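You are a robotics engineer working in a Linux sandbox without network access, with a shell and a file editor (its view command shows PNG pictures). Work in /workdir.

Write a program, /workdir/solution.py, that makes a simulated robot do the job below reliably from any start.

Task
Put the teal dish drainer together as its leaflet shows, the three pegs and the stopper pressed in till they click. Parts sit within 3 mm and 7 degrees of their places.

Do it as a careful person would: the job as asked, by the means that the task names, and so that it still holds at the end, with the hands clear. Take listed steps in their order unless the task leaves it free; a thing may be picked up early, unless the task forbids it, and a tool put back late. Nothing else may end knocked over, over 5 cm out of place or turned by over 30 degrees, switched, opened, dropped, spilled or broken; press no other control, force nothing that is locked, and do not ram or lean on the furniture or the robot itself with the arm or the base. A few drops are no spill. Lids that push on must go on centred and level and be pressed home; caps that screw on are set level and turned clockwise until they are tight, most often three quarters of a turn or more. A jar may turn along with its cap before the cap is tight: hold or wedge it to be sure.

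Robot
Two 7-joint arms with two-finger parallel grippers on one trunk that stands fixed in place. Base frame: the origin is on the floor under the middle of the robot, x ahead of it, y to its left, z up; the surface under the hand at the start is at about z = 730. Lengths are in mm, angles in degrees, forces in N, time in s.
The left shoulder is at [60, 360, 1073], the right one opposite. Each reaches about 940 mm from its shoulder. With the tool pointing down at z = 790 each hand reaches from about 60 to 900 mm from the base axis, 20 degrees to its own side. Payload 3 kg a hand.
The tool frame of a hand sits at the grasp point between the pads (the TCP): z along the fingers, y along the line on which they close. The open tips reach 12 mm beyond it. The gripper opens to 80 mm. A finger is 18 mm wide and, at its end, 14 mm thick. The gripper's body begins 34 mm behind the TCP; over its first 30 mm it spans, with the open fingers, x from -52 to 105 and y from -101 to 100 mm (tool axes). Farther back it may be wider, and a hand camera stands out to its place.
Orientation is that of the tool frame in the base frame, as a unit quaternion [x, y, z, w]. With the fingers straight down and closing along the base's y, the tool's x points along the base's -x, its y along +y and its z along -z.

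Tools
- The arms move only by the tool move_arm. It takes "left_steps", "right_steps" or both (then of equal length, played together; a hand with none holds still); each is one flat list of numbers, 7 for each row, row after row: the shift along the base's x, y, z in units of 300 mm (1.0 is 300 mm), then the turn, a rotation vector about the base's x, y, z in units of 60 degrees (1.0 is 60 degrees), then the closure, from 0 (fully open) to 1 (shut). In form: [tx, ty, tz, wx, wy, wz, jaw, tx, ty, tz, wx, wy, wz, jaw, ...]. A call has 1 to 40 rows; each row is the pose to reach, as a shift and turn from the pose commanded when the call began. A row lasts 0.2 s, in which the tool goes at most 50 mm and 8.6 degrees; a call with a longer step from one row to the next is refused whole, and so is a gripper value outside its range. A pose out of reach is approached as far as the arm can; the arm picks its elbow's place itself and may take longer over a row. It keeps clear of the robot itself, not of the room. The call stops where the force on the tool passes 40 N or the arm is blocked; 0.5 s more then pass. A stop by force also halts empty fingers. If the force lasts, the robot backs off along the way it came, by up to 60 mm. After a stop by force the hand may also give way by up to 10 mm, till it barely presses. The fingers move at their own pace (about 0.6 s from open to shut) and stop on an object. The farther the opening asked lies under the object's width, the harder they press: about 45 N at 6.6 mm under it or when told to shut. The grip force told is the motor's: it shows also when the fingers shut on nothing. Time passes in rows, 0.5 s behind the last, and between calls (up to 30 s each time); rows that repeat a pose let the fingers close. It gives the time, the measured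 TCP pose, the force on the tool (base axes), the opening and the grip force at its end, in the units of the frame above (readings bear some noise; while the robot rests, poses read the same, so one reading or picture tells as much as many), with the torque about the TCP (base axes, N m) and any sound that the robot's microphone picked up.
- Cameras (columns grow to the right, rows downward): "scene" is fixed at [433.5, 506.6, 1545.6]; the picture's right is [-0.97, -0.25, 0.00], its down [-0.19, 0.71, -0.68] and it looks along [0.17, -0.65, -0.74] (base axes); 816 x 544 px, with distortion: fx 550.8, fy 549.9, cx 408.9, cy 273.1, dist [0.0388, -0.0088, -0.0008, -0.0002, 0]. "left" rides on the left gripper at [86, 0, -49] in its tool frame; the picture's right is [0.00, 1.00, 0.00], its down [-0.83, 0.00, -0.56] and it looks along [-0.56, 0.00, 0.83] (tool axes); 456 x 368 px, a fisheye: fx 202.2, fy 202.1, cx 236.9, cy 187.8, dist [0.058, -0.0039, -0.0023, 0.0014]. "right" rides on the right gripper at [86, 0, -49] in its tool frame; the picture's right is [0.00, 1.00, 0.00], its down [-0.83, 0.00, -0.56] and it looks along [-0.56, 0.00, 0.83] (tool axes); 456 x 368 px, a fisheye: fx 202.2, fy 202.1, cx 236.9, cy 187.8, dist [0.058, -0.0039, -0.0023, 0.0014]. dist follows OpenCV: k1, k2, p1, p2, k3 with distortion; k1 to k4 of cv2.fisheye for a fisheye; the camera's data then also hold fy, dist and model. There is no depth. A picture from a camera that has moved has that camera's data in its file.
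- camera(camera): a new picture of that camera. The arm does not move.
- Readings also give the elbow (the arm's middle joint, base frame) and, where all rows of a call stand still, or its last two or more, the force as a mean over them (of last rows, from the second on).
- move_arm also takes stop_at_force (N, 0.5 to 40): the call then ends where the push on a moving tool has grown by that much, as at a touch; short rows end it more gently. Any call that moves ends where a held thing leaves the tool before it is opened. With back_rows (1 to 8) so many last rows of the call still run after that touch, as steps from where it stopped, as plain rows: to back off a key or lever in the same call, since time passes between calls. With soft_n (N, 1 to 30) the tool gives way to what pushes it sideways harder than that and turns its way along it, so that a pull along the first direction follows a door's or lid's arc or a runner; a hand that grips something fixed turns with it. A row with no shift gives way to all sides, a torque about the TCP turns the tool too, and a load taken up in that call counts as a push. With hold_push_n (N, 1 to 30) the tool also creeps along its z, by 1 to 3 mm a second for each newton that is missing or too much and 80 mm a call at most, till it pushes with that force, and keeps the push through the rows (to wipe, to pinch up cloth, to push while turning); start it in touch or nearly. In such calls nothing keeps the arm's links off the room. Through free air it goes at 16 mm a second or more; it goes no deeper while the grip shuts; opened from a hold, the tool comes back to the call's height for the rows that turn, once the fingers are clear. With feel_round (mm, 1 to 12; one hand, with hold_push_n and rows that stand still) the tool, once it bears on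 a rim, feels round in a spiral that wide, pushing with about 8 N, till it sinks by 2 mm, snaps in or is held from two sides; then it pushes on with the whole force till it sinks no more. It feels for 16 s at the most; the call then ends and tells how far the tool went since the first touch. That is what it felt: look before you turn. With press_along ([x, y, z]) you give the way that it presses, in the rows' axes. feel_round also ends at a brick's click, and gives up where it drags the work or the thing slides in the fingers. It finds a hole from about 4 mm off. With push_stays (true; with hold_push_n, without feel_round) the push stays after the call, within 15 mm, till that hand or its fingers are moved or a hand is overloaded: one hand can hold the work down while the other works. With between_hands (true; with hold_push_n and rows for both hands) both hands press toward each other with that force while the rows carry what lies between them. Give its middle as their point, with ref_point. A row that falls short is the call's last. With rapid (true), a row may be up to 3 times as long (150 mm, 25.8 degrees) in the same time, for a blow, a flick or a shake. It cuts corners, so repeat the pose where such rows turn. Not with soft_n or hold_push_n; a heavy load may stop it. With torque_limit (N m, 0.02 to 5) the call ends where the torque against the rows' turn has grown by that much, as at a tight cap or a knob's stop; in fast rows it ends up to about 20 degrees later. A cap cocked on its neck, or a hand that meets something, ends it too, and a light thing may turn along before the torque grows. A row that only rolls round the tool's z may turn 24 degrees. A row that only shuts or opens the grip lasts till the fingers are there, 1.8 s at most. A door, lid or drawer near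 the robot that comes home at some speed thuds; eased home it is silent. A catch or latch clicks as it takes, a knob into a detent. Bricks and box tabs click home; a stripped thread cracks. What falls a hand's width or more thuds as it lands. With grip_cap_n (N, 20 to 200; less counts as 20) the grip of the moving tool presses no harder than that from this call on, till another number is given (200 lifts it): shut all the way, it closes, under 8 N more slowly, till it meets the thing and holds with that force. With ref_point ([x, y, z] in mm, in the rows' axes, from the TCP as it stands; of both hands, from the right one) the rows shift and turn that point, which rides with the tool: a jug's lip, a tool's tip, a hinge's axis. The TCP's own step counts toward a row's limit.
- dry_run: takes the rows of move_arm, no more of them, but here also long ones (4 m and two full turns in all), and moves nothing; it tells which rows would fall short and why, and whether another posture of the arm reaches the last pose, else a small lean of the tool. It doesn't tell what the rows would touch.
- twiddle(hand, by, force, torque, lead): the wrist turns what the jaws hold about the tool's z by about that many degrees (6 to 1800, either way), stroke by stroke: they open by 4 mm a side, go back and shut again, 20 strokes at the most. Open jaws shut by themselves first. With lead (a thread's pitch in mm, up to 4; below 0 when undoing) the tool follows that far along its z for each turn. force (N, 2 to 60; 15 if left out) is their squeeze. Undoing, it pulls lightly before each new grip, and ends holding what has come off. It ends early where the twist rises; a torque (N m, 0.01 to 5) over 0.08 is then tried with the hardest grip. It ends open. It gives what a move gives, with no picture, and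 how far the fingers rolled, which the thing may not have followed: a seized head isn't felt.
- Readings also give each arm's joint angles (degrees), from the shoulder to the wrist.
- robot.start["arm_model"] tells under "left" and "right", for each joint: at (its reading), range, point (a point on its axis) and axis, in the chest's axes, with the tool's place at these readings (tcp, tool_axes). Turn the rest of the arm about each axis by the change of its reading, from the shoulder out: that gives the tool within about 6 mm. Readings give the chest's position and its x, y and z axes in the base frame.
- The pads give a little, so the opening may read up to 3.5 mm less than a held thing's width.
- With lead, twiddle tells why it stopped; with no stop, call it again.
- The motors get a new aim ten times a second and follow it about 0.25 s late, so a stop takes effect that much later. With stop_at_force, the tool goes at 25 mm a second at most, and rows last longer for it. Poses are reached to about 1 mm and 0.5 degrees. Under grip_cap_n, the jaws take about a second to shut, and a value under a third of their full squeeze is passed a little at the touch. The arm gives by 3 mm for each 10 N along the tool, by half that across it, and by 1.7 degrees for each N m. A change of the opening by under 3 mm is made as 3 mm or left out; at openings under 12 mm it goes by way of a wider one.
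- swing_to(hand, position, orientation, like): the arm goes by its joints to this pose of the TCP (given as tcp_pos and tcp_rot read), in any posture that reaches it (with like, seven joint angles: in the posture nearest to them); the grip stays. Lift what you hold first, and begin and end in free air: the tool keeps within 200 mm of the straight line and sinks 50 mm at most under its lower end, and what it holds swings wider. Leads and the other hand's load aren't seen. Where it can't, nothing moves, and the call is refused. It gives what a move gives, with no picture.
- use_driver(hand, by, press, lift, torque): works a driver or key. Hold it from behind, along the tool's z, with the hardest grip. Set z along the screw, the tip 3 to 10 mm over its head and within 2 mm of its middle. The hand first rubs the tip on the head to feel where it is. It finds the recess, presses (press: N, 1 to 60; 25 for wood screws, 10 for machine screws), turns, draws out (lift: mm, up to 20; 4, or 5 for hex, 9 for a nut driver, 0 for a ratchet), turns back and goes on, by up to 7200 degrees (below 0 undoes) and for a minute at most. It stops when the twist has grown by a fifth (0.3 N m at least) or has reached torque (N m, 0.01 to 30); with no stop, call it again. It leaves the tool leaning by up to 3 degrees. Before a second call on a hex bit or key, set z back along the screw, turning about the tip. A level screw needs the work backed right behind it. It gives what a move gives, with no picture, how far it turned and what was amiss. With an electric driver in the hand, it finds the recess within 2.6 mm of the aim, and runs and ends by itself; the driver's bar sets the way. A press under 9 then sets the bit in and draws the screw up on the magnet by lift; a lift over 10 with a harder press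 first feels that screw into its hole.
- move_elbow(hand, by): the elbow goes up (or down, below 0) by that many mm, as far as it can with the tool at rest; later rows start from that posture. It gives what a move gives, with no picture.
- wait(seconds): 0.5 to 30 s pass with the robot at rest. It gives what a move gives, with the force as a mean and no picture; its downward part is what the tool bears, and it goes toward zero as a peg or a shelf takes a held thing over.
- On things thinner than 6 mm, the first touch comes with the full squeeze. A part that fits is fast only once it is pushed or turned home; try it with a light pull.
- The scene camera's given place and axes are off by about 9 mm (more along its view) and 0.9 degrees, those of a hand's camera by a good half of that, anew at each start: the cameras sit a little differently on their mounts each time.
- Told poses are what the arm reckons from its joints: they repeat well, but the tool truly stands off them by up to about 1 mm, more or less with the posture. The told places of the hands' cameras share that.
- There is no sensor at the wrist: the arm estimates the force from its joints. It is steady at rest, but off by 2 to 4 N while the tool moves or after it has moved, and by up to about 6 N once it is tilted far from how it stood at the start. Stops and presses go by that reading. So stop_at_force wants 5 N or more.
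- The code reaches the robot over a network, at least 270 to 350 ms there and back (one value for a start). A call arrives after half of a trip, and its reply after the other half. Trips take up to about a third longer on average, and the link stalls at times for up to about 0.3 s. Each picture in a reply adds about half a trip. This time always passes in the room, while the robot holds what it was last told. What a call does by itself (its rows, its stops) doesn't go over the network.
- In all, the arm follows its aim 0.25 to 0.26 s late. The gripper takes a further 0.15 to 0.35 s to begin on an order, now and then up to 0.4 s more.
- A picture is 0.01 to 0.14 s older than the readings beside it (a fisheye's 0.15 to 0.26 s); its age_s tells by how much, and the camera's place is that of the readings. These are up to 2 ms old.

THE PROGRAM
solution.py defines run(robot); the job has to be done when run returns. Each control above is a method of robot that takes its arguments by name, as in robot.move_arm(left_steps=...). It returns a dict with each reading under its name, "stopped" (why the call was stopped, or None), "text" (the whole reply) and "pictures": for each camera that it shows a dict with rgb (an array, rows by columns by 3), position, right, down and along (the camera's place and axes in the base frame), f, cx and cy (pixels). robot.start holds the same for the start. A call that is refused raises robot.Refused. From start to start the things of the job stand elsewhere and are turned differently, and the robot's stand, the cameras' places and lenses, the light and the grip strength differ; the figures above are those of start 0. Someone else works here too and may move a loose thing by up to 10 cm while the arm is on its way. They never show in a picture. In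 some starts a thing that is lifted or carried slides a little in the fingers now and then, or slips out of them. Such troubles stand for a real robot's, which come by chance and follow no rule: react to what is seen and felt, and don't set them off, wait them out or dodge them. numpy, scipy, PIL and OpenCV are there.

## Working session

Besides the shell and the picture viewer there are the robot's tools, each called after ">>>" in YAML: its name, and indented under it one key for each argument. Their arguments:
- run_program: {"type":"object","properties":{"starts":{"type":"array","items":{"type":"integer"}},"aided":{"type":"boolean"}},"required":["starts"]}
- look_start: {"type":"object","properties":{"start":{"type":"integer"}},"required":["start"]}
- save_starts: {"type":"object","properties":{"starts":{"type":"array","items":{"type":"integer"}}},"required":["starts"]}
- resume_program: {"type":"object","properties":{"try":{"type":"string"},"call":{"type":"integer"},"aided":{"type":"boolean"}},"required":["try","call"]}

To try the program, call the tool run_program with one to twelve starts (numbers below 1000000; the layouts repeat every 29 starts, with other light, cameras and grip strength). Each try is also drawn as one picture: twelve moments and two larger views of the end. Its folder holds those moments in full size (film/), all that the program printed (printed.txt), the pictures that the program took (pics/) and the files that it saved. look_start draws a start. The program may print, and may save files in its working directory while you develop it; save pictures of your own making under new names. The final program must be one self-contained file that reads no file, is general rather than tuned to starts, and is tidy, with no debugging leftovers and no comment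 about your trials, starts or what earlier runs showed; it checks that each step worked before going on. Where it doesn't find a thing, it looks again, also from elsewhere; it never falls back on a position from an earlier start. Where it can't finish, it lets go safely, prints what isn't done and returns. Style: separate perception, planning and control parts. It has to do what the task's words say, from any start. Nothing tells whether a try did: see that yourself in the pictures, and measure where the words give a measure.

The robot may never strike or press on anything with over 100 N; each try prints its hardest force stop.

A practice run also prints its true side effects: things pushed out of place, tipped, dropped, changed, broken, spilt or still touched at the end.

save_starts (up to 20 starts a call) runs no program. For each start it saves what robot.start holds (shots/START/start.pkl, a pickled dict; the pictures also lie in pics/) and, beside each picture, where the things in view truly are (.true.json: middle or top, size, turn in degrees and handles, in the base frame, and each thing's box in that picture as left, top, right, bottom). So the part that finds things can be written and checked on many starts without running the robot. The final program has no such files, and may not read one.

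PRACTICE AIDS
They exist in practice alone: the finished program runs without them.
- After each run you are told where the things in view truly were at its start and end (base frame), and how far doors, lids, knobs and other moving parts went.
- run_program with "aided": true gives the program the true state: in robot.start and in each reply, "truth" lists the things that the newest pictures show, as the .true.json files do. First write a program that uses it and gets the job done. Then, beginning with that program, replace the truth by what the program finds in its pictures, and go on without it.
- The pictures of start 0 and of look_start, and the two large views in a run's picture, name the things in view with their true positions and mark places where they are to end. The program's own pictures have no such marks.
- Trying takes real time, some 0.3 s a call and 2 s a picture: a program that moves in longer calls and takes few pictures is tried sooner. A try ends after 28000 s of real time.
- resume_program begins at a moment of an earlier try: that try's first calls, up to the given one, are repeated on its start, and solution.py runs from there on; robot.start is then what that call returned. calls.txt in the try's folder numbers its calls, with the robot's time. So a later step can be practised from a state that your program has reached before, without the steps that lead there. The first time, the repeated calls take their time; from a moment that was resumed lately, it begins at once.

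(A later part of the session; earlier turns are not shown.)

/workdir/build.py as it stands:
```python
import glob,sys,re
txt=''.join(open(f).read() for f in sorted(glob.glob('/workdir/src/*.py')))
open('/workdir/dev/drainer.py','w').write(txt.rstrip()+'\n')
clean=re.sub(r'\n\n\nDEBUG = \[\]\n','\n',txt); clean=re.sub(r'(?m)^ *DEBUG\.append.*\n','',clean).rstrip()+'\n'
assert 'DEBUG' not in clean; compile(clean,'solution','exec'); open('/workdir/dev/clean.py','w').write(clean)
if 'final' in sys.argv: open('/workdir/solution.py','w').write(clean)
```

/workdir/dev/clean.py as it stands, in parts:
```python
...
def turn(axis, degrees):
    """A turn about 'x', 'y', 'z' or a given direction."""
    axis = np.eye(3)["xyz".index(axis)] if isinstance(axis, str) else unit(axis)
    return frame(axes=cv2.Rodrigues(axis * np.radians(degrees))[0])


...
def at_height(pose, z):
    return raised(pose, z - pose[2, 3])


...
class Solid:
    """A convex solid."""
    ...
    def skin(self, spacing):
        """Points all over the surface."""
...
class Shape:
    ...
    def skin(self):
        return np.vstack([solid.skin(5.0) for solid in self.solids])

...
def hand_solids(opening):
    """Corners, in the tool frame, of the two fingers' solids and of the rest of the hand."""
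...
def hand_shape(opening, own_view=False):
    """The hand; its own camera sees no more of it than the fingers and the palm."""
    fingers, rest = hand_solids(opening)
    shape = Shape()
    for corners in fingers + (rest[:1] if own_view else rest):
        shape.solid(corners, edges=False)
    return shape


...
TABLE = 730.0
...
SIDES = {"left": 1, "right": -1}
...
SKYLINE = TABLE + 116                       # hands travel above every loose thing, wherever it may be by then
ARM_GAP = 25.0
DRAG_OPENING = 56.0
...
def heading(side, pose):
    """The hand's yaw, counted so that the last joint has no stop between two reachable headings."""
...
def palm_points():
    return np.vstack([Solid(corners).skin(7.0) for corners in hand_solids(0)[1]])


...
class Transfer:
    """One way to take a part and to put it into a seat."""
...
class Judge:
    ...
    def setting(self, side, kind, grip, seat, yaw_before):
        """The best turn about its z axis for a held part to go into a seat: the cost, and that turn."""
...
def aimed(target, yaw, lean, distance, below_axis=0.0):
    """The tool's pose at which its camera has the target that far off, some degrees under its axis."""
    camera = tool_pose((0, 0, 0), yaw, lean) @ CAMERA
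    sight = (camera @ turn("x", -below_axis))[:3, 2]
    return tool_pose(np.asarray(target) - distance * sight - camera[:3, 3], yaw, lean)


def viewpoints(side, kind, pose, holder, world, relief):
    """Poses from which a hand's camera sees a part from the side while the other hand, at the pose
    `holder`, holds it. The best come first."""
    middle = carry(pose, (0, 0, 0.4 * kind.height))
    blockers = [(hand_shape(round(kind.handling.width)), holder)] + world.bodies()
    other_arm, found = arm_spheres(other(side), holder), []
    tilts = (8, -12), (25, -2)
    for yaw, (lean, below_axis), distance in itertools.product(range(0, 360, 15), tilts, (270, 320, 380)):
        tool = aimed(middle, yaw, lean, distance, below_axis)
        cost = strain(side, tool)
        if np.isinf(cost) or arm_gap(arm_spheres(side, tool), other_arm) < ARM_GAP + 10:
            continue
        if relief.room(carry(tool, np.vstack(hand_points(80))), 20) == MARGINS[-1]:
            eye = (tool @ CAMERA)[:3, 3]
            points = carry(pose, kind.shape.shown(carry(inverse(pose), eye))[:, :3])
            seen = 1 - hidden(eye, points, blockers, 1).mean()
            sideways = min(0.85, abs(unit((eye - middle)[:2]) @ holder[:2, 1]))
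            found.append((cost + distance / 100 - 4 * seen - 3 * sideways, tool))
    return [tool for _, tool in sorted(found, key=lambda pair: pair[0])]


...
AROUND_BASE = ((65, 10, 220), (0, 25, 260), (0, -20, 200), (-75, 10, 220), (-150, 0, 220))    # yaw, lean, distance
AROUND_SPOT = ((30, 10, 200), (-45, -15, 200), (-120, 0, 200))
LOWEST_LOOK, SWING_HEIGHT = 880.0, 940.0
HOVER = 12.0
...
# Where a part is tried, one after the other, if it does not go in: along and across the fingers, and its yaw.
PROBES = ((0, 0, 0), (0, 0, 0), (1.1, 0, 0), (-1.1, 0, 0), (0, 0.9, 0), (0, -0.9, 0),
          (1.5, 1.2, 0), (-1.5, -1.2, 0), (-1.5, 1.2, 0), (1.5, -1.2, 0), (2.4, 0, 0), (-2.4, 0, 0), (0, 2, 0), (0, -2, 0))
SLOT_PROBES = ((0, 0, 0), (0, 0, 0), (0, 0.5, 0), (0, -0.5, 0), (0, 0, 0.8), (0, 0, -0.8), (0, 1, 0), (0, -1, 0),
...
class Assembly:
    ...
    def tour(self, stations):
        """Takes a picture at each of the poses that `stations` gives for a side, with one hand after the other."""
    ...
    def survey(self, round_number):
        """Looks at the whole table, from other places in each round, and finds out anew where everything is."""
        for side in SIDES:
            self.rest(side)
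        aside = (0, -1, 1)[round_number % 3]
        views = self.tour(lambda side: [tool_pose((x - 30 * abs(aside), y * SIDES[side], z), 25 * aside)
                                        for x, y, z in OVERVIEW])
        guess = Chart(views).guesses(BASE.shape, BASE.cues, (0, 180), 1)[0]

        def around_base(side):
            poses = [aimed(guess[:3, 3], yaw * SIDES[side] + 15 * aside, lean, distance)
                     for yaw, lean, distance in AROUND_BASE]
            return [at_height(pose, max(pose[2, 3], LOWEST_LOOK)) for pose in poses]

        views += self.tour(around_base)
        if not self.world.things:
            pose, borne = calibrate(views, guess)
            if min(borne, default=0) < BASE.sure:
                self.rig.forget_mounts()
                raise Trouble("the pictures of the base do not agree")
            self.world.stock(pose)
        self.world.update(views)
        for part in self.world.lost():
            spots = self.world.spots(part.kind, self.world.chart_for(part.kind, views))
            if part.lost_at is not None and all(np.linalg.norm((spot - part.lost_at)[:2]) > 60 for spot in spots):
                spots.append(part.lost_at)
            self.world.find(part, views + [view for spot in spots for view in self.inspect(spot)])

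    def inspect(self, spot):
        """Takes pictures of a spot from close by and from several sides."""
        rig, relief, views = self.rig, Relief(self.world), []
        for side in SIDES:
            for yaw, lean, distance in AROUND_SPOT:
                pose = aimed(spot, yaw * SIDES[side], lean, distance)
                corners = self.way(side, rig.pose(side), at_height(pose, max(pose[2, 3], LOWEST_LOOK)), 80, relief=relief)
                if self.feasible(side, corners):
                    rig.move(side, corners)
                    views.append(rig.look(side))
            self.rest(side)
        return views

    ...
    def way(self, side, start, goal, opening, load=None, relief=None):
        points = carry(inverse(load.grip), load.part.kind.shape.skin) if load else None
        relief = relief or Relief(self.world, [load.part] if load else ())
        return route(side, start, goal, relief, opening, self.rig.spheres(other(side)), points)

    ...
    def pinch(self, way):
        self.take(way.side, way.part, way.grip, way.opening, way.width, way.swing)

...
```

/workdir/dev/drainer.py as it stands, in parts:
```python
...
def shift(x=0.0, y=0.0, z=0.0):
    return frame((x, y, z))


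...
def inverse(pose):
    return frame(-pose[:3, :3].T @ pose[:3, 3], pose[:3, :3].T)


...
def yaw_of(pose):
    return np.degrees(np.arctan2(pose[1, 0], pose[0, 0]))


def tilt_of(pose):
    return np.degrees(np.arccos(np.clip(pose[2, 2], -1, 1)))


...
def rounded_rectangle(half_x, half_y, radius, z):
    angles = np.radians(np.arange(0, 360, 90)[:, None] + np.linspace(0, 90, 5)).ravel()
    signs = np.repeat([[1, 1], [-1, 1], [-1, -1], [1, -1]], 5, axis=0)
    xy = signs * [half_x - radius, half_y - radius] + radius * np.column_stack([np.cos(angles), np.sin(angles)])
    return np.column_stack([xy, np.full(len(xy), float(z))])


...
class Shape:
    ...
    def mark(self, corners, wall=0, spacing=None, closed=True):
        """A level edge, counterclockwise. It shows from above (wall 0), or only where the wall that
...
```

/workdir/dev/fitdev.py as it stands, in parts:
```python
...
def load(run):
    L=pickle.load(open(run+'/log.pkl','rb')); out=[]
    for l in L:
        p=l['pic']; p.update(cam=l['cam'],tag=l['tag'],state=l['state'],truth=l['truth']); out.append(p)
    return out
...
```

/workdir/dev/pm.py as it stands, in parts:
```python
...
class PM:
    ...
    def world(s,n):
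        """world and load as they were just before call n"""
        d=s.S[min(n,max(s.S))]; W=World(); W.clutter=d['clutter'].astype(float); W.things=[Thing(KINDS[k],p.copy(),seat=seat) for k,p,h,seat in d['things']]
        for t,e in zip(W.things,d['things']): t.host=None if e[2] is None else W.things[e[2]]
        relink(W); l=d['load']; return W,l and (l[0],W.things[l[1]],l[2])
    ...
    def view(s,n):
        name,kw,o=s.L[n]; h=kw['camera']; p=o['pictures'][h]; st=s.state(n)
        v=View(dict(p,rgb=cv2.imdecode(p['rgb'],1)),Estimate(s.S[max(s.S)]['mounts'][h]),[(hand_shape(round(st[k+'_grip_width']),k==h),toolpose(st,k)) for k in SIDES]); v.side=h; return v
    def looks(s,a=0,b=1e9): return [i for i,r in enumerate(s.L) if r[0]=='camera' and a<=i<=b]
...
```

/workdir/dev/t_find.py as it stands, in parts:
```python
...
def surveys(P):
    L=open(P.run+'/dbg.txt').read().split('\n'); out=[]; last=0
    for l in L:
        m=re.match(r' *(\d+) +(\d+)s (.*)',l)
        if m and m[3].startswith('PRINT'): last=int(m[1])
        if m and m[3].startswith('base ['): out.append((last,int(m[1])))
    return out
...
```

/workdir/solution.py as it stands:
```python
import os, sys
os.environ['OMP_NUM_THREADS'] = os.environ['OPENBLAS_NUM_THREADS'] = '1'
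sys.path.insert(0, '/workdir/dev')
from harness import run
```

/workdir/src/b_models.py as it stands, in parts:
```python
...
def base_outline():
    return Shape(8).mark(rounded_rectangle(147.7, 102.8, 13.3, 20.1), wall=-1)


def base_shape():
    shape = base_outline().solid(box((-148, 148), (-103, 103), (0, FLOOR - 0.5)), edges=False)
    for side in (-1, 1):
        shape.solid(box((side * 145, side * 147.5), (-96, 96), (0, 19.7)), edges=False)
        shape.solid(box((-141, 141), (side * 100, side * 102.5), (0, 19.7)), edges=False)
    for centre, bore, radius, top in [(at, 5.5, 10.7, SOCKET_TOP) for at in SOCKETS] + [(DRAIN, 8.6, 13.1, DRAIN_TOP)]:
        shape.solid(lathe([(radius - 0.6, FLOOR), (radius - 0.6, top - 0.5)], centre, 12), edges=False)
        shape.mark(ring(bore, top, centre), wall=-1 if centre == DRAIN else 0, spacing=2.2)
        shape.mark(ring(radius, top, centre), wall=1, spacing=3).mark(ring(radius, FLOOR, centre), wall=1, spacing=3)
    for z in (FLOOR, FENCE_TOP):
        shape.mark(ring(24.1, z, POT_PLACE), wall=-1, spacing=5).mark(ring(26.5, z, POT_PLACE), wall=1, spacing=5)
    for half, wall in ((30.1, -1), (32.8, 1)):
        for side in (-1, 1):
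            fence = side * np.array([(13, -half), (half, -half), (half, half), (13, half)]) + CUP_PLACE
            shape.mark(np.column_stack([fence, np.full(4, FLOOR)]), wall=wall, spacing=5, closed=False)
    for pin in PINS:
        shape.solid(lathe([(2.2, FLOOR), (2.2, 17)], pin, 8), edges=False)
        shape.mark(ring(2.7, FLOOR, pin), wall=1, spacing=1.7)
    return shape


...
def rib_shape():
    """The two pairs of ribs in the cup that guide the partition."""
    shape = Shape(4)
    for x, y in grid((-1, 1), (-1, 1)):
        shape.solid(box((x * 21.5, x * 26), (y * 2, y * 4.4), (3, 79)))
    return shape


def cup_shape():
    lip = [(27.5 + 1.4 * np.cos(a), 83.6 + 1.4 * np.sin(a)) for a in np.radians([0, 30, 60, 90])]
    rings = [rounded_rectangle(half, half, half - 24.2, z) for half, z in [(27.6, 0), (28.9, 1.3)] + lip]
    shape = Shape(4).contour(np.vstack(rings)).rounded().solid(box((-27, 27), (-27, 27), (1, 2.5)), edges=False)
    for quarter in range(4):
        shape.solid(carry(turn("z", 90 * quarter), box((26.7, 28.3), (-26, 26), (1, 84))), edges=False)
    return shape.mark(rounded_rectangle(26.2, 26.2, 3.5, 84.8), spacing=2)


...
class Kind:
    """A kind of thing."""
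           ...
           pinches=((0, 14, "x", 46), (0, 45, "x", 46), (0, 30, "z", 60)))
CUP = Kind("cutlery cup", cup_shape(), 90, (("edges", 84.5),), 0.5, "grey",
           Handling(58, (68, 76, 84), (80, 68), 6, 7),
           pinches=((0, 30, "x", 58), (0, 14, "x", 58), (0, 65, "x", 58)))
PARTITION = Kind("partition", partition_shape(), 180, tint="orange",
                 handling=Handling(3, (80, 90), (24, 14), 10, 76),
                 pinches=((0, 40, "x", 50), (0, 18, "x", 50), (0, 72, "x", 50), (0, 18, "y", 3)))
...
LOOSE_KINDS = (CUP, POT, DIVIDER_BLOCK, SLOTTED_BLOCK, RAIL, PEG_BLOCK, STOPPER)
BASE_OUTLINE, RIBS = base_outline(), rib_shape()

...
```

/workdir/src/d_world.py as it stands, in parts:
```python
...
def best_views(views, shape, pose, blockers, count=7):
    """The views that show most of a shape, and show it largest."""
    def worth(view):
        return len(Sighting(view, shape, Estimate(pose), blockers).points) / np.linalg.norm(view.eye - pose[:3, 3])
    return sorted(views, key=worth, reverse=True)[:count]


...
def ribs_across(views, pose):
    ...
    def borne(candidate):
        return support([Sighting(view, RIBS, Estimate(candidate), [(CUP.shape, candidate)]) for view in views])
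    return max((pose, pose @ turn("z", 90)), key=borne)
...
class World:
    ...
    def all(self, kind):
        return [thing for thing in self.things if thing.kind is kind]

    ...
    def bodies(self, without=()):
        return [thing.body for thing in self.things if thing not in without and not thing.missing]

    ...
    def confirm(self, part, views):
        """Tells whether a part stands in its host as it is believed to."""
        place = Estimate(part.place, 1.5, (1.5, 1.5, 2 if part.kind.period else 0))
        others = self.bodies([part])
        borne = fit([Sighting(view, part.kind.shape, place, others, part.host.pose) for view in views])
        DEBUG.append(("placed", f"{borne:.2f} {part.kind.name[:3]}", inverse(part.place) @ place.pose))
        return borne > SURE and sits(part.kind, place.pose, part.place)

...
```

View /workdir/v/pm.png

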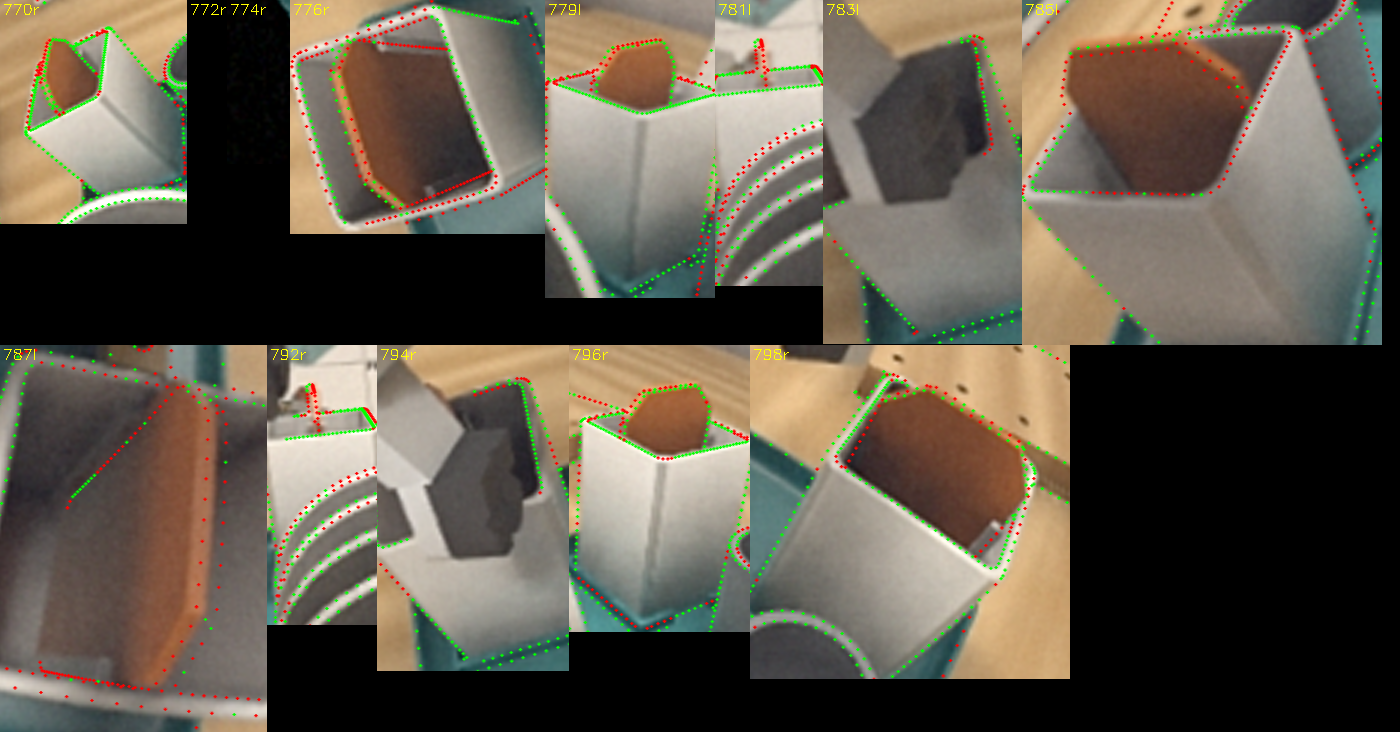

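```bash
cd /workdir && export OMP_NUM_THREADS=1 && cp -r src src_v5 && python3 - <<'E'
import re
p='/workdir/src/b_models.py'; s=open(p).read()
s=s.replace('''def cup_shape():
    lip =''','''def cup_shape(ribs=()):
    lip =''')
s=s.replace('''edges=False)
    return shape.mark(rounded_rectangle(26.2, 26.2, 3.5, 84.8), spacing=2)''','''edges=False)
    shape.solids += ribs
    return shape.mark(rounded_rectangle(26.2, 26.2, 3.5, 84.8), spacing=2)''')
s=s.replace('CUP = Kind("cutlery cup", cup_shape(), 90','CUP = Kind("cutlery cup", cup_shape(rib_shape().solids), 90')
s=s.replace('BASE_OUTLINE, RIBS = base_outline(), rib_shape()','BASE_OUTLINE, PLAIN_CUP, RIBS = base_outline(), cup_shape(), rib_shape()')
open(p,'w').write(s)
p='/workdir/src/d_world.py'; s=open(p).read()
s=s.replace('[(CUP.shape, candidate)]','[(PLAIN_CUP, candidate)]')
open(p,'w').write(s)
E
python3 build.py && cat > dev/t_conf.py <<'E'
"""confirm of the seated partition in the last surveys, with and without ribs"""
from t_find import *
ribs=CUP.shape.solids[:]
for run in sorted(glob.glob('/workdir/runs/025_start*')):
    P=PM(run.split('/')[-1]); S=surveys(P); drainer.DEBUG=D=[]
    for a,b in S[1:]:
        W,_=P.world(b+1 if b+1 in P.S else b); V=[P.view(n) for n in P.looks(b-42,b)][-18:]
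        part=W.all(PARTITION)[0]; cup=W.all(CUP)[0]; part.host,part.place=cup,shift(0,0,3); o=f'{run[-3:]}:{b}'
        for solids in (PLAIN_CUP.solids,ribs):
            CUP.shape.solids=solids; del D[:]
            ok=W.confirm(part,best_views(V,*part.body,W.bodies([part]))); e=D[-1]; m=inverse(PARTITION.middle)@e[2]@PARTITION.middle
            o+=f' | {ok} {e[1]} {m[:3,3].round(1)} {tilt_of(m):.1f} {yaw_of(m):.1f}'
        print(o,flush=True)
E
./py dev/t_conf.py
```

```text
176:491 | True 0.63 par [1.2 0.1 0.7] 0.5 -0.2 | True 0.72 par [ 0.7 -0.3  0.7] 0.4 -0.3
179:487 | True 0.61 par [1.4 0.2 0.5] 1.0 0.4 | True 0.60 par [0.8 0.1 0.5] 0.4 0.3
181:531 | True 0.61 par [ 0.2 -0.6 -0. ] 1.4 0.4 | True 0.68 par [-0.7  0.1 -0.1] 0.4 0.7
183:469 | True 0.64 par [-0.1 -0.3  0. ] 0.5 0.1 | True 0.64 par [ 0.3 -0.5  0.1] 0.8 -0.0
184:485 | True 0.58 par [-0.3 -0.4  0.2] 0.8 -0.5 | True 0.64 par [0.1 0.2 0.2] 0.1 -0.7
192:494 | True 0.57 par [ 0.2 -0.2  0.5] 1.1 0.6 | True 0.65 par [1.  0.4 0.5] 0.1 0.3
195:477 | True 0.57 par [-0.6  1.7 -0. ] 2.3 -0.3 | True 0.66 par [0.3 0.7 0. ] 0.5 -0.4
195:544 | True 0.55 par [0.8 0.1 0.9] 0.5 -0.7 | True 0.64 par [0.5 0.2 0.8] 0.1 -0.7
195:588 | True 0.67 par [1.3 1.  0.7] 1.0 -0.5 | True 0.66 par [0.6 1.  0.7] 0.9 -0.2
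195:633 | True 0.57 par [-0.5  1.3  0.2] 1.6 -0.3 | True 0.70 par [0.4 0.4 0.2] 0.0 -0.4
195:711 | True 0.57 par [0.8 0.3 1. ] 0.7 -0.6 | True 0.64 par [0.5 0.3 0.9] 0.2 -0.8
195:755 | True 0.61 par [0.9 1.  0.6] 0.6 -0.4 | True 0.63 par [0.8 0.5 0.5] 0.2 -0.5
195:800 | True 0.56 par [-0.5  0.9  0.5] 1.6 -0.1 | True 0.67 par [0.3 0.3 0.5] 0.3 -0.4
198:482 | True 0.58 par [-0.5 -0.5  0.5] 1.2 -0.5 | True 0.64 par [-1.1  0.1  0.5] 0.5 -0.6
199:488 | True 0.63 par [-0.1 -0.1  0.5] 0.8 -0.3 | True 0.70 par [-0.6 -0.4  0.5] 0.5 -0.3
```

```bash
cd /workdir && awk 'length>120 {print FILENAME":"FNR": "length": "$0}' dev/clean.py; python3 - <<'E'
import ast,collections,re
src=open('/workdir/dev/clean.py').read(); t=ast.parse(src)
words=collections.Counter(re.findall(r'[A-Za-z_]\w*',src))
defs=set()
for n in ast.walk(t):
    if isinstance(n,(ast.FunctionDef,ast.ClassDef)): defs.add(n.name)
    elif isinstance(n,ast.Name) and isinstance(n.ctx,ast.Store): defs.add(n.id)
    elif isinstance(n,ast.alias): defs.add(n.name)
    elif isinstance(n,ast.arg): defs.add(n.arg)
    elif isinstance(n,ast.Attribute) and isinstance(n.ctx,ast.Store): defs.add(n.attr)
print('once:',[d for d in defs if words[d]==1])
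for f in ast.walk(t):
    if isinstance(f,ast.FunctionDef):
        st={n.id for n in ast.walk(f) if isinstance(n,ast.Name) and isinstance(n.ctx,ast.Store)}|{a.arg for a in f.args.args}
        ld={n.id for n in ast.walk(f) if isinstance(n,ast.Name) and isinstance(n.ctx,ast.Load)}
        u=st-ld-{'_','self'}
        if u: print(f.name,u)
E
```

```text
dev/clean.py:1539: 121:                 more, spin = cleared.setting(side, part.kind, grip, host.pose @ seat, heading(side, part.pose @ grip)[0])
dev/clean.py:1626: 125:                     transfer = Transfer(cost + more - opening / 10, taker, pinch.part, grip, opening, seat @ turn("z", spin))
dev/clean.py:1922: 123:           (1.5, 1.2, 0), (-1.5, -1.2, 0), (-1.5, 1.2, 0), (1.5, -1.2, 0), (2.4, 0, 0), (-2.4, 0, 0), (0, 2, 0), (0, -2, 0))
dev/clean.py:1993: 122:                 corners = self.way(side, rig.pose(side), at_height(pose, max(pose[2, 3], LOWEST_LOOK)), 80, relief=relief)
dev/clean.py:2248: 122:         there = self.way(pinch.side, self.rig.pose(pinch.side), pinch.part.pose @ pinch.swing @ pinch.grip, pinch.opening)
once: ['numpy']
hand_points {'rest'}
```

```bash
cd /workdir && python3 - <<'E'
def sub(p,a,b):
    p='/workdir/src/'+p; s=open(p).read(); assert s.count(a)==1,(p,a,s.count(a)); open(p,'w').write(s.replace(a,b))
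sub('e_plan.py','''                more, spin = cleared.setting(side, part.kind, grip, host.pose @ seat, heading(side, part.pose @ grip)[0])
''','''                yaw = heading(side, part.pose @ grip)[0]
                more, spin = cleared.setting(side, part.kind, grip, host.pose @ seat, yaw)
''')
sub('e_plan.py','''                    transfer = Transfer(cost + more - opening / 10, taker, pinch.part, grip, opening, seat @ turn("z", spin))
''','''                    goal = seat @ turn("z", spin)
                    transfer = Transfer(cost + more - opening / 10, taker, pinch.part, grip, opening, goal)
''')
sub('e_plan.py','''    fingers, rest = hand_solids(opening)
    return np.vstack([Solid(corners).skin(2.5) for corners in fingers]), palm_points()''','''    return np.vstack([Solid(corners).skin(2.5) for corners in hand_solids(opening)[0]]), palm_points()''')
sub('g_job.py','''PROBES = ((0, 0, 0), (0, 0, 0), (1.1, 0, 0), (-1.1, 0, 0), (0, 0.9, 0), (0, -0.9, 0),
          (1.5, 1.2, 0), (-1.5, -1.2, 0), (-1.5, 1.2, 0), (1.5, -1.2, 0), (2.4, 0, 0), (-2.4, 0, 0), (0, 2, 0), (0, -2, 0))''','''PROBES = ((0, 0, 0), (0, 0, 0), (1.1, 0, 0), (-1.1, 0, 0), (0, 0.9, 0), (0, -0.9, 0), (1.5, 1.2, 0), (-1.5, -1.2, 0),
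          (-1.5, 1.2, 0), (1.5, -1.2, 0), (2.4, 0, 0), (-2.4, 0, 0), (0, 2, 0), (0, -2, 0))''')
sub('g_job.py','''                pose = aimed(spot, yaw * SIDES[side], lean, distance)
                corners = self.way(side, rig.pose(side), at_height(pose, max(pose[2, 3], LOWEST_LOOK)), 80, relief=relief)
''','''                goal = lookout(spot, yaw * SIDES[side], lean, distance)
                corners = self.way(side, rig.pose(side), goal, 80, relief=relief)
''')
sub('g_job.py','''        def around_base(side):
            poses = [aimed(guess[:3, 3], yaw * SIDES[side] + 15 * aside, lean, distance)
                     for yaw, lean, distance in AROUND_BASE]
            return [at_height(pose, max(pose[2, 3], LOWEST_LOOK)) for pose in poses]

        views += self.tour(around_base)
''','''        views += self.tour(lambda side: [lookout(guess[:3, 3], yaw * SIDES[side] + 15 * aside, lean, distance)
                                         for yaw, lean, distance in AROUND_BASE])
''')
sub('g_job.py','''BASE.cues, (0, 180), 1)[0]

        views +=''','''BASE.cues, (0, 180), 1)[0]
        views +=''')
sub('g_job.py','LOWEST_LOOK, SWING_HEIGHT = 880.0, 940.0','SWING_HEIGHT = 940.0')
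sub('e_plan.py','''def viewpoints(side''','''def lookout(target, yaw, lean, distance):
    """A pose aimed at a target, raised if need be so that the hand stays clear of whatever stands there."""
    pose = aimed(target, yaw, lean, distance)
    return at_height(pose, max(pose[2, 3], LOWEST_LOOK))


def viewpoints(side''')
sub('e_plan.py','''ARM_GAP = 25.0''','''LOWEST_LOOK = TABLE + 150
ARM_GAP = 25.0''')
sub('g_job.py','''        there = self.way(pinch.side, self.rig.pose(pinch.side), pinch.part.pose @ pinch.swing @ pinch.grip, pinch.opening)
''','''        taking = pinch.part.pose @ pinch.swing @ pinch.grip
        there = self.way(pinch.side, self.rig.pose(pinch.side), taking, pinch.opening)
''')
E
python3 build.py && awk 'length>120' dev/clean.py | wc -l; cat > /tmp/chest.py <<'E'
import pickle,glob,json,numpy as np
for f in sorted(glob.glob('/workdir/shots/*/start.pkl'))[:40:4]:
    d=pickle.load(open(f,'rb')); t=json.load(open(glob.glob(f.replace('start.pkl','pics/*scene.true.json'))[0]))
    t=t if isinstance(t,list) else t.get('things',t)
    b=[x for x in t if 'base' in x['name']]
    print(f.split('/')[-2],d.get('chest position'),b and {k:b[0][k] for k in b[0] if k in('centre','top','size')})
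E
./py /tmp/chest.py
```

```text
0
0 [0.1, -0.0, 1072.9] {'centre': [490.0, -154.0, 740.0], 'size': [300.0, 210.0, 21.0]}
12 [-0.1, 0.0, 1072.8] {'centre': [616.0, 29.0, 740.0], 'size': [300.0, 210.0, 21.0]}
16 [-0.1, 0.0, 1073.1] {'centre': [529.0, -32.0, 740.0], 'size': [300.0, 210.0, 21.0]}
2 [-0.0, 0.1, 1073.0] {'centre': [584.0, -108.0, 740.0], 'size': [300.0, 210.0, 21.0]}
23 [0.0, -0.1, 1073.3] {'centre': [563.0, -6.0, 740.0], 'size': [300.0, 210.0, 21.0]}
27 [-0.2, 0.1, 1073.0] {'centre': [552.0, -96.0, 740.0], 'size': [300.0, 210.0, 21.0]}
30 [0.1, -0.2, 1073.1] {'centre': [557.0, 32.0, 740.0], 'size': [300.0, 210.0, 21.0]}
6 [-0.1, -0.1, 1073.1] {'centre': [597.0, -158.0, 740.0], 'size': [300.0, 210.0, 21.0]}
```

```bash
cd /workdir && python3 build.py final && cp -r src src_v6 && wc solution.py
```

```text
  2374  14071 117417 solution.py
```

>>> run_program:
  starts: [216,220,222,217,209,206,214,223,215]

```text
start 216: the program ran to its end; ended at 1108 s after 483 calls; force stops 0; side effects: none; picture: runs/026_start216/film.png
truly, at the start (base frame, mm): drainer base middle [651.0, -32.0, 740.0], turned -87.0 degrees; bamboo rail middle [452.0, 55.0, 739.0], turned 92.0 degrees; bamboo rail middle [850.0, 277.0, 739.0], turned -92.0 degrees; plate divider middle [521.0, 263.0, 778.0], turned -86.0 degrees; plate divider middle [561.0, 265.0, 778.0], turned -86.0 degrees; plate divider middle [601.0, 268.0, 778.0], turned -86.0 degrees; plate divider middle [641.0, 271.0, 778.0], turned -86.0 degrees; plate divider middle [681.0, 274.0, 778.0], turned -86.0 degrees; cutlery cup middle [642.0, -294.0, 772.0], turned 129.0 degrees; cup partition middle [771.0, -296.0, 786.0], turned -75.0 degrees; brush pot middle [469.0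, -389.0, 760.0], turned 11.0 degrees; glass peg middle [799.0, -122.0, 783.0], turned -87.0 degrees; glass peg middle [802.0, -167.0, 783.0], turned -87.0 degrees; glass peg middle [805.0, -212.0, 783.0], turned -87.0 degrees; drain stopper middle [789.0, -383.0, 739.0], turned -23.0 degrees; divider block middle [601.0, 268.0, 741.0], turned -86.0 degrees
truly, at the end (base frame, mm): drainer base middle [652.0, -31.0, 740.0], turned -87.0 degrees; bamboo rail middle [721.0, 25.0, 746.0], turned 93.0 degrees; bamboo rail middle [642.0, 20.0, 746.0], turned -87.0 degrees; plate divider middle [678.0, 79.0, 781.0], turned 4.0 degrees; plate divider middle [680.0, 51.0, 781.0], turned 4.0 degrees; plate divider middle [682.0, 23.0, 781.0], turned 4.0 degrees; plate divider middle [684.0, -6.0, 781.0], turned 3.0 degrees; plate divider middle [685.0, -33.0, 781.0], turned 4.0 degrees; cutlery cup middle [716.0, -128.0, 779.0], turned 94.0 degrees; cup partition middle [716.0, -129.0, 791.0], turned -86.0 degrees; brush pot middle [640.0, -132.0, 767.0], turned 14.0 degrees; glass peg middle [588.0, -67.0, 785.0], turned -86.0 degrees; glass peg middle [584.0, 5.0, 785.0], turned -87.0 degrees; glass peg middle [580.0, 77.0, 785.0], turned -87.0 degrees; drain stopper middle [584.0, -147.0, 746.0], turned -19.0 degrees; valve cover middle [570.0, -505.0, 749.0], turned -90.0 degrees
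The drainer is together.

start 220: the program ran to its end; ended at 1305 s after 539 calls; force stops 0; side effects: none; picture: runs/026_start220/film.png
truly, at the start (base frame, mm): drainer base middle [622.0, -24.0, 740.0], turned -104.0 degrees; bamboo rail middle [804.0, 53.0, 739.0], turned -92.0 degrees; bamboo rail middle [842.0, 30.0, 739.0], turned -90.0 degrees; plate divider middle [600.0, 224.0, 778.0], turned -77.0 degrees; plate divider middle [639.0, 233.0, 778.0], turned -77.0 degrees; plate divider middle [678.0, 242.0, 778.0], turned -77.0 degrees; plate divider middle [717.0, 252.0, 778.0], turned -77.0 degrees; plate divider middle [756.0, 261.0, 778.0], turned -77.0 degrees; cutlery cup middle [619.0, -273.0, 772.0], turned -14.0 degrees; cup partition middle [740.0, -321.0, 786.0], turned -73.0 degrees; brush pot middle [822.0, -316.0, 760.0], turned -11.0 degrees; glass peg middle [801.0, -152.0, 783.0], turned -91.0 degrees; glass peg middle [800.0, -197.0, 783.0], turned -91.0 degrees; glass peg middle [800.0, -242.0, 783.0], turned -91.0 degrees; drain stopper middle [411.0, -236.0, 739.0], turned 130.0 degrees; divider block middle [678.0, 242.0, 741.0], turned -77.0 degrees
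truly, at the end (base frame, mm): drainer base middle [623.0, -24.0, 740.0], turned -104.0 degrees; bamboo rail middle [705.0, 9.0, 746.0], turned -104.0 degrees; bamboo rail middle [628.0, 28.0, 746.0], turned -104.0 degrees; plate divider middle [680.0, 73.0, 781.0], turned -14.0 degrees; plate divider middle [673.0, 46.0, 781.0], turned -13.0 degrees; plate divider middle [667.0, 18.0, 781.0], turned -14.0 degrees; plate divider middle [660.0, -8.0, 781.0], turned -14.0 degrees; plate divider middle [653.0, -36.0, 781.0], turned -14.0 degrees; cutlery cup middle [656.0, -135.0, 779.0], turned 77.0 degrees; cup partition middle [656.0, -135.0, 791.0], turned -103.0 degrees; brush pot middle [581.0, -117.0, 767.0], turned 5.0 degrees; glass peg middle [551.0, -40.0, 785.0], turned -89.0 degrees; glass peg middle [568.0, 30.0, 785.0], turned -89.0 degrees; glass peg middle [585.0, 100.0, 785.0], turned -92.0 degrees; drain stopper middle [524.0, -115.0, 746.0], turned 130.0 degrees; valve cover middle [570.0, -505.0, 749.0], turned -90.0 degrees
Looking again, as the fingers did not close on the stopper.
The drainer is together.

start 222: the program ran to its end; ended at 1112 s after 464 calls; force stops 0; side effects: none; picture: runs/026_start222/film.png
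truly, at the start (base frame, mm): drainer base middle [595.0, -72.0, 740.0], turned -176.0 degrees; bamboo rail middle [804.0, 51.0, 739.0], turned -90.0 degrees; bamboo rail middle [842.0, 30.0, 739.0], turned -90.0 degrees; plate divider middle [504.0, 217.0, 778.0], turned -126.0 degrees; plate divider middle [536.0, 193.0, 778.0], turned -126.0 degrees; plate divider middle [569.0, 170.0, 778.0], turned -126.0 degrees; plate divider middle [601.0, 146.0, 778.0], turned -126.0 degrees; plate divider middle [633.0, 122.0, 778.0], turned -126.0 degrees; cutlery cup middle [635.0, -402.0, 772.0], turned -9.0 degrees; cup partition middle [729.0, -258.0, 786.0], turned -82.0 degrees; brush pot middle [583.0, -298.0, 760.0], turned 52.0 degrees; glass peg middle [816.0, -101.0, 783.0], turned -80.0 degrees; glass peg middle [823.0, -146.0, 783.0], turned -80.0 degrees; glass peg middle [831.0, -190.0, 783.0], turned -80.0 degrees; drain stopper middle [774.0, -372.0, 739.0], turned -177.0 degrees; divider block middle [569.0, 170.0, 741.0], turned -126.0 degrees
truly, at the end (base frame, mm): drainer base middle [595.0, -71.0, 740.0], turned -176.0 degrees; bamboo rail middle [652.0, -140.0, 746.0], turned 3.0 degrees; bamboo rail middle [646.0, -60.0, 746.0], turned -177.0 degrees; plate divider middle [677.0, -99.0, 781.0], turned -86.0 degrees; plate divider middle [650.0, -100.0, 781.0], turned -86.0 degrees; plate divider middle [593.0, -103.0, 781.0], turned -86.0 degrees; plate divider middle [622.0, -102.0, 781.0], turned -86.0 degrees; plate divider middle [705.0, -97.0, 781.0], turned -86.0 degrees; cutlery cup middle [500.0, -134.0, 779.0], turned 4.0 degrees; cup partition middle [500.0, -134.0, 791.0], turned 4.0 degrees; brush pot middle [495.0, -60.0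, 767.0], turned 55.0 degrees; glass peg middle [559.0, -7.0, 785.0], turned -85.0 degrees; glass peg middle [631.0, -3.0, 785.0], turned -87.0 degrees; glass peg middle [703.0, 2.0, 785.0], turned -87.0 degrees; drain stopper middle [479.0, -5.0, 746.0], turned -174.0 degrees; valve cover middle [570.0, -505.0, 749.0], turned -90.0 degrees
The drainer is together.

start 217: the program ran to its end; ended at 1513 s after 609 calls; force stops 0; side effects: none; picture: runs/026_start217/film.png
truly, at the start (base frame, mm): drainer base middle [607.0, 25.0, 740.0], turned -178.0 degrees; bamboo rail middle [878.0, 237.0, 739.0], turned -87.0 degrees; bamboo rail middle [884.0, -58.0, 739.0], turned -77.0 degrees; plate divider middle [662.0, 288.0, 778.0], turned -120.0 degrees; plate divider middle [697.0, 268.0, 778.0], turned -120.0 degrees; plate divider middle [731.0, 248.0, 778.0], turned -120.0 degrees; plate divider middle [766.0, 228.0, 778.0], turned -120.0 degrees; plate divider middle [801.0, 208.0, 778.0], turned -120.0 degrees; cutlery cup middle [666.0, -178.0, 772.0], turned 131.0 degrees; cup partition middle [714.0, -361.0, 786.0], turned -99.0 degrees; brush pot middle [788.0, -350.0, 760.0], turned 79.0 degrees; glass peg middle [808.0, -95.0, 783.0], turned -96.0 degrees; glass peg middle [803.0, -140.0, 783.0], turned -96.0 degrees; glass peg middle [799.0, -185.0, 783.0], turned -96.0 degrees; drain stopper middle [452.0, -150.0, 739.0], turned 21.0 degrees; divider block middle [731.0, 248.0, 741.0], turned -120.0 degrees
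truly, at the end (base frame, mm): drainer base middle [607.0, 25.0, 740.0], turned -178.0 degrees; bamboo rail middle [662.0, -45.0, 746.0], turned 2.0 degrees; bamboo rail middle [658.0, 35.0, 746.0], turned -178.0 degrees; plate divider middle [716.0, -4.0, 781.0], turned -88.0 degrees; plate divider middle [632.0, -6.0, 781.0], turned -88.0 degrees; plate divider middle [604.0, -7.0, 781.0], turned -88.0 degrees; plate divider middle [688.0, -5.0, 781.0], turned -88.0 degrees; plate divider middle [660.0, -6.0, 781.0], turned -88.0 degrees; cutlery cup middle [510.0, -35.0, 779.0], turned -178.0 degrees; cup partition middle [510.0, -35.0, 791.0], turned -178.0 degrees; brush pot middle [507.0, 40.0, 767.0], turned 81.0 degrees; glass peg middle [573.0, 90.0, 785.0], turned -88.0 degrees; glass peg middle [717.0, 95.0, 785.0], turned -103.0 degrees; glass peg middle [645.0, 93.0, 785.0], turned -89.0 degrees; drain stopper middle [493.0, 96.0, 746.0], turned 24.0 degrees; valve cover middle [620.0, -505.0, 749.0], turned -90.0 degrees
Looking again, as the right hand has no free way.
The drainer is together.

start 209: the program ran to its end; ended at 1317 s after 531 calls; force stops 0; side effects: none; picture: runs/026_start209/film.png
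truly, at the start (base frame, mm): drainer base middle [597.0, -158.0, 740.0], turned -98.0 degrees; bamboo rail middle [841.0, -85.0, 739.0], turned -96.0 degrees; bamboo rail middle [902.0, -120.0, 739.0], turned -89.0 degrees; plate divider middle [541.0, 148.0, 778.0], turned -61.0 degrees; plate divider middle [576.0, 168.0, 778.0], turned -61.0 degrees; plate divider middle [610.0, 187.0, 778.0], turned -61.0 degrees; plate divider middle [645.0, 207.0, 778.0], turned -61.0 degrees; plate divider middle [680.0, 226.0, 778.0], turned -61.0 degrees; cutlery cup middle [588.0, -371.0, 772.0], turned 95.0 degrees; cup partition middle [849.0, -302.0, 786.0], turned -88.0 degrees; brush pot middle [723.0, -445.0, 760.0], turned -78.0 degrees; glass peg middle [776.0, -191.0, 783.0], turned -86.0 degrees; glass peg middle [779.0, -235.0, 783.0], turned -86.0 degrees; glass peg middle [783.0, -280.0, 783.0], turned -86.0 degrees; drain stopper middle [882.0, -376.0, 739.0], turned 2.0 degrees; divider block middle [610.0, 187.0, 741.0], turned -61.0 degrees
truly, at the end (base frame, mm): drainer base middle [597.0, -158.0, 740.0], turned -98.0 degrees; bamboo rail middle [676.0, -117.0, 746.0], turned -99.0 degrees; bamboo rail middle [596.0, -106.0, 746.0], turned -99.0 degrees; plate divider middle [627.0, -167.0, 781.0], turned -8.0 degrees; plate divider middle [632.0, -139.0, 781.0], turned 172.0 degrees; plate divider middle [637.0, -112.0, 781.0], turned -8.0 degrees; plate divider middle [640.0, -84.0, 781.0], turned -8.0 degrees; plate divider middle [644.0, -56.0, 781.0], turned -8.0 degrees; cutlery cup middle [640.0, -265.0, 779.0], turned 82.0 degrees; cup partition middle [641.0, -266.0, 791.0], turned -98.0 degrees; brush pot middle [565.0, -254.0,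 767.0], turned -70.0 degrees; glass peg middle [527.0, -180.0, 785.0], turned -83.0 degrees; glass peg middle [538.0, -109.0, 785.0], turned -84.0 degrees; glass peg middle [548.0, -38.0, 785.0], turned -84.0 degrees; drain stopper middle [508.0, -258.0, 746.0], turned -95.0 degrees; valve cover middle [620.0, -555.0, 749.0], turned -90.0 degrees
Looking again, as the cutlery cup is not where it was.
The drainer is together.

start 206: the program ran to its end; ended at 1157 s after 474 calls; force stops 0; side effects: none; picture: runs/026_start206/film.png
truly, at the start (base frame, mm): drainer base middle [501.0, -27.0, 740.0], turned -180.0 degrees; bamboo rail middle [797.0, 47.0, 739.0], turned -72.0 degrees; bamboo rail middle [911.0, 241.0, 739.0], turned 79.0 degrees; plate divider middle [620.0, 279.0, 778.0], turned -106.0 degrees; plate divider middle [659.0, 268.0, 778.0], turned -106.0 degrees; plate divider middle [697.0, 257.0, 778.0], turned -106.0 degrees; plate divider middle [736.0, 246.0, 778.0], turned -106.0 degrees; plate divider middle [774.0, 235.0, 778.0], turned -106.0 degrees; cutlery cup middle [657.0, -243.0, 772.0], turned -77.0 degrees; cup partition middle [839.0, -312.0, 786.0], turned -93.0 degrees; brush pot middle [841.0, -402.0, 760.0], turned 69.0 degrees; glass peg middle [762.0, -114.0, 783.0], turned -83.0 degrees; glass peg middle [767.0, -159.0, 783.0], turned -83.0 degrees; glass peg middle [773.0, -204.0, 783.0], turned -83.0 degrees; drain stopper middle [737.0, -288.0, 739.0], turned -138.0 degrees; divider block middle [697.0, 257.0, 741.0], turned -106.0 degrees
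truly, at the end (base frame, mm): drainer base middle [501.0, -26.0, 740.0], turned -180.0 degrees; bamboo rail middle [554.0, -97.0, 746.0], turned 0.0 degrees; bamboo rail middle [553.0, -17.0, 746.0], turned 0.0 degrees; plate divider middle [554.0, -57.0, 781.0], turned -90.0 degrees; plate divider middle [526.0, -58.0, 781.0], turned -90.0 degrees; plate divider middle [497.0, -57.0, 781.0], turned -90.0 degrees; plate divider middle [610.0, -57.0, 781.0], turned -90.0 degrees; plate divider middle [582.0, -57.0, 781.0], turned -90.0 degrees; cutlery cup middle [403.0, -84.0, 779.0], turned 0.0 degrees; cup partition middle [403.0, -84.0, 791.0], turned -180.0 degrees; brush pot middle [402.0, -8.0, 767.0], turned 54.0 degrees; glass peg middle [469.0, 40.0, 785.0], turned -90.0 degrees; glass peg middle [541.0, 40.0, 785.0], turned -90.0 degrees; glass peg middle [613.0, 40.0, 785.0], turned -89.0 degrees; drain stopper middle [389.0, 47.0, 746.0], turned -92.0 degrees; valve cover middle [620.0, -505.0, 749.0], turned -90.0 degrees
The drainer is together.

start 214: the program ran to its end; ended at 1222 s after 504 calls; force stops 0; side effects: none; picture: runs/026_start214/film.png
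truly, at the start (base frame, mm): drainer base middle [640.0, -30.0, 740.0], turned -90.0 degrees; bamboo rail middle [424.0, 51.0, 739.0], turned -105.0 degrees; bamboo rail middle [789.0, -13.0, 739.0], turned 83.0 degrees; plate divider middle [607.0, 216.0, 778.0], turned -93.0 degrees; plate divider middle [646.0, 214.0, 778.0], turned -93.0 degrees; plate divider middle [686.0, 212.0, 778.0], turned -93.0 degrees; plate divider middle [726.0, 210.0, 778.0], turned -93.0 degrees; plate divider middle [766.0, 208.0, 778.0], turned -93.0 degrees; cutlery cup middle [604.0, -264.0, 772.0], turned -74.0 degrees; cup partition middle [760.0, -331.0, 786.0], turned -99.0 degrees; brush pot middle [465.0, -226.0, 760.0], turned -111.0 degrees; glass peg middle [798.0, -145.0, 783.0], turned -89.0 degrees; glass peg middle [799.0, -190.0, 783.0], turned -89.0 degrees; glass peg middle [800.0, -235.0, 783.0], turned -89.0 degrees; drain stopper middle [698.0, -284.0, 739.0], turned 63.0 degrees; divider block middle [686.0, 212.0, 741.0], turned -93.0 degrees
truly, at the end (base frame, mm): drainer base middle [640.0, -30.0, 740.0], turned -90.0 degrees; bamboo rail middle [712.0, 22.0, 746.0], turned -90.0 degrees; bamboo rail middle [632.0, 22.0, 746.0], turned 90.0 degrees; plate divider middle [671.0, 78.0, 781.0], turned 180.0 degrees; plate divider middle [672.0, 50.0, 781.0], turned -180.0 degrees; plate divider middle [672.0, 22.0, 781.0], turned -180.0 degrees; plate divider middle [672.0, -6.0, 781.0], turned 180.0 degrees; plate divider middle [672.0, -34.0, 781.0], turned -180.0 degrees; cutlery cup middle [698.0, -130.0, 779.0], turned -90.0 degrees; cup partition middle [698.0, -131.0, 791.0], turned -90.0 degrees; brush pot middle [622.0, -130.0, 767.0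], turned -111.0 degrees; glass peg middle [574.0, -62.0, 785.0], turned -89.0 degrees; glass peg middle [574.0, 10.0, 785.0], turned -90.0 degrees; glass peg middle [574.0, 82.0, 785.0], turned -90.0 degrees; drain stopper middle [566.0, -142.0, 746.0], turned 33.0 degrees; valve cover middle [570.0, -505.0, 749.0], turned -90.0 degrees
The drainer is together.

start 223: the program ran to its end; ended at 1171 s after 504 calls; force stops 0; side effects: none; picture: runs/026_start223/film.png
truly, at the start (base frame, mm): drainer base middle [655.0, 4.0, 740.0], turned -90.0 degrees; bamboo rail middle [798.0, 58.0, 739.0], turned -90.0 degrees; bamboo rail middle [836.0, 74.0, 739.0], turned -89.0 degrees; plate divider middle [684.0, 263.0, 778.0], turned -85.0 degrees; plate divider middle [723.0, 267.0, 778.0], turned -85.0 degrees; plate divider middle [763.0, 270.0, 778.0], turned -85.0 degrees; plate divider middle [803.0, 274.0, 778.0], turned -85.0 degrees; plate divider middle [843.0, 277.0, 778.0], turned -85.0 degrees; cutlery cup middle [470.0, 3.0, 772.0], turned 97.0 degrees; cup partition middle [680.0, -223.0, 786.0], turned -96.0 degrees; brush pot middle [470.0, -100.0, 760.0], turned 145.0 degrees; glass peg middle [843.0, -88.0, 783.0], turned -101.0 degrees; glass peg middle [834.0, -132.0, 783.0], turned -101.0 degrees; glass peg middle [825.0, -176.0, 783.0], turned -101.0 degrees; drain stopper middle [549.0, -188.0, 739.0], turned 152.0 degrees; slotted block middle [680.0, -223.0, 743.0], turned -96.0 degrees
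truly, at the end (base frame, mm): drainer base middle [654.0, 4.0, 740.0], turned -89.0 degrees; bamboo rail middle [725.0, 56.0, 746.0], turned -89.0 degrees; bamboo rail middle [645.0, 55.0, 746.0], turned -89.0 degrees; plate divider middle [684.0, 111.0, 781.0], turned 1.0 degrees; plate divider middle [685.0, 84.0, 781.0], turned 1.0 degrees; plate divider middle [685.0, 27.0, 781.0], turned 1.0 degrees; plate divider middle [684.0, 56.0, 781.0], turned 1.0 degrees; plate divider middle [685.0, -1.0, 781.0], turned 1.0 degrees; cutlery cup middle [713.0, -96.0, 779.0], turned 91.0 degrees; cup partition middle [713.0, -96.0, 791.0], turned -89.0 degrees; brush pot middle [637.0, -98.0, 767.0], turned 146.0 degrees; glass peg middle [589.0, -29.0, 785.0], turned -105.0 degrees; glass peg middle [588.0, 43.0, 785.0], turned -104.0 degrees; glass peg middle [587.0, 115.0, 785.0], turned -104.0 degrees; drain stopper middle [582.0, -109.0, 746.0], turned 152.0 degrees; valve cover middle [570.0, -455.0, 749.0], turned -90.0 degrees
The drainer is together.

start 215: the program ran to its end; ended at 1396 s after 584 calls; force stops 1, the hardest at 40 N; side effects: none; picture: runs/026_start215/film.png
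truly, at the start (base frame, mm): drainer base middle [616.0, 29.0, 740.0], turned 175.0 degrees; bamboo rail middle [678.0, -256.0, 739.0], turned 85.0 degrees; bamboo rail middle [826.0, 121.0, 739.0], turned -83.0 degrees; plate divider middle [571.0, 222.0, 778.0], turned -73.0 degrees; plate divider middle [609.0, 234.0, 778.0], turned -73.0 degrees; plate divider middle [647.0, 246.0, 778.0], turned -73.0 degrees; plate divider middle [685.0, 258.0, 778.0], turned -73.0 degrees; plate divider middle [723.0, 269.0, 778.0], turned -73.0 degrees; cutlery cup middle [490.0, -326.0, 772.0], turned -72.0 degrees; cup partition middle [754.0, -309.0, 786.0], turned -73.0 degrees; brush pot middle [401.0, -175.0, 760.0], turned -11.0 degrees; glass peg middle [821.0, -109.0, 783.0], turned -81.0 degrees; glass peg middle [828.0, -154.0, 783.0], turned -81.0 degrees; glass peg middle [835.0, -198.0, 783.0], turned -81.0 degrees; drain stopper middle [866.0, -298.0, 739.0], turned 1.0 degrees; divider block middle [647.0, 246.0, 741.0], turned -73.0 degrees
truly, at the end (base frame, mm): drainer base middle [617.0, 29.0, 740.0], turned 175.0 degrees; bamboo rail middle [663.0, -47.0, 746.0], turned -5.0 degrees; bamboo rail middle [669.0, 33.0, 746.0], turned -5.0 degrees; plate divider middle [722.0, -12.0, 781.0], turned -95.0 degrees; plate divider middle [693.0, -9.0, 781.0], turned -95.0 degrees; plate divider middle [666.0, -7.0, 781.0], turned -95.0 degrees; plate divider middle [638.0, -4.0, 781.0], turned -95.0 degrees; plate divider middle [610.0, -3.0, 781.0], turned -95.0 degrees; cutlery cup middle [513.0, -19.0, 779.0], turned -4.0 degrees; cup partition middle [512.0, -19.0, 791.0], turned 176.0 degrees; brush pot middle [519.0, 55.0, 767.0], turned -17.0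 degrees; glass peg middle [591.0, 98.0, 785.0], turned -80.0 degrees; glass peg middle [734.0, 86.0, 785.0], turned -50.0 degrees; glass peg middle [662.0, 92.0, 785.0], turned -80.0 degrees; drain stopper middle [512.0, 113.0, 746.0], turned 12.0 degrees; valve cover middle [570.0, -505.0, 749.0], turned -90.0 degrees
Looking again, as a part slipped out of the right hand.
The drainer is together.
```

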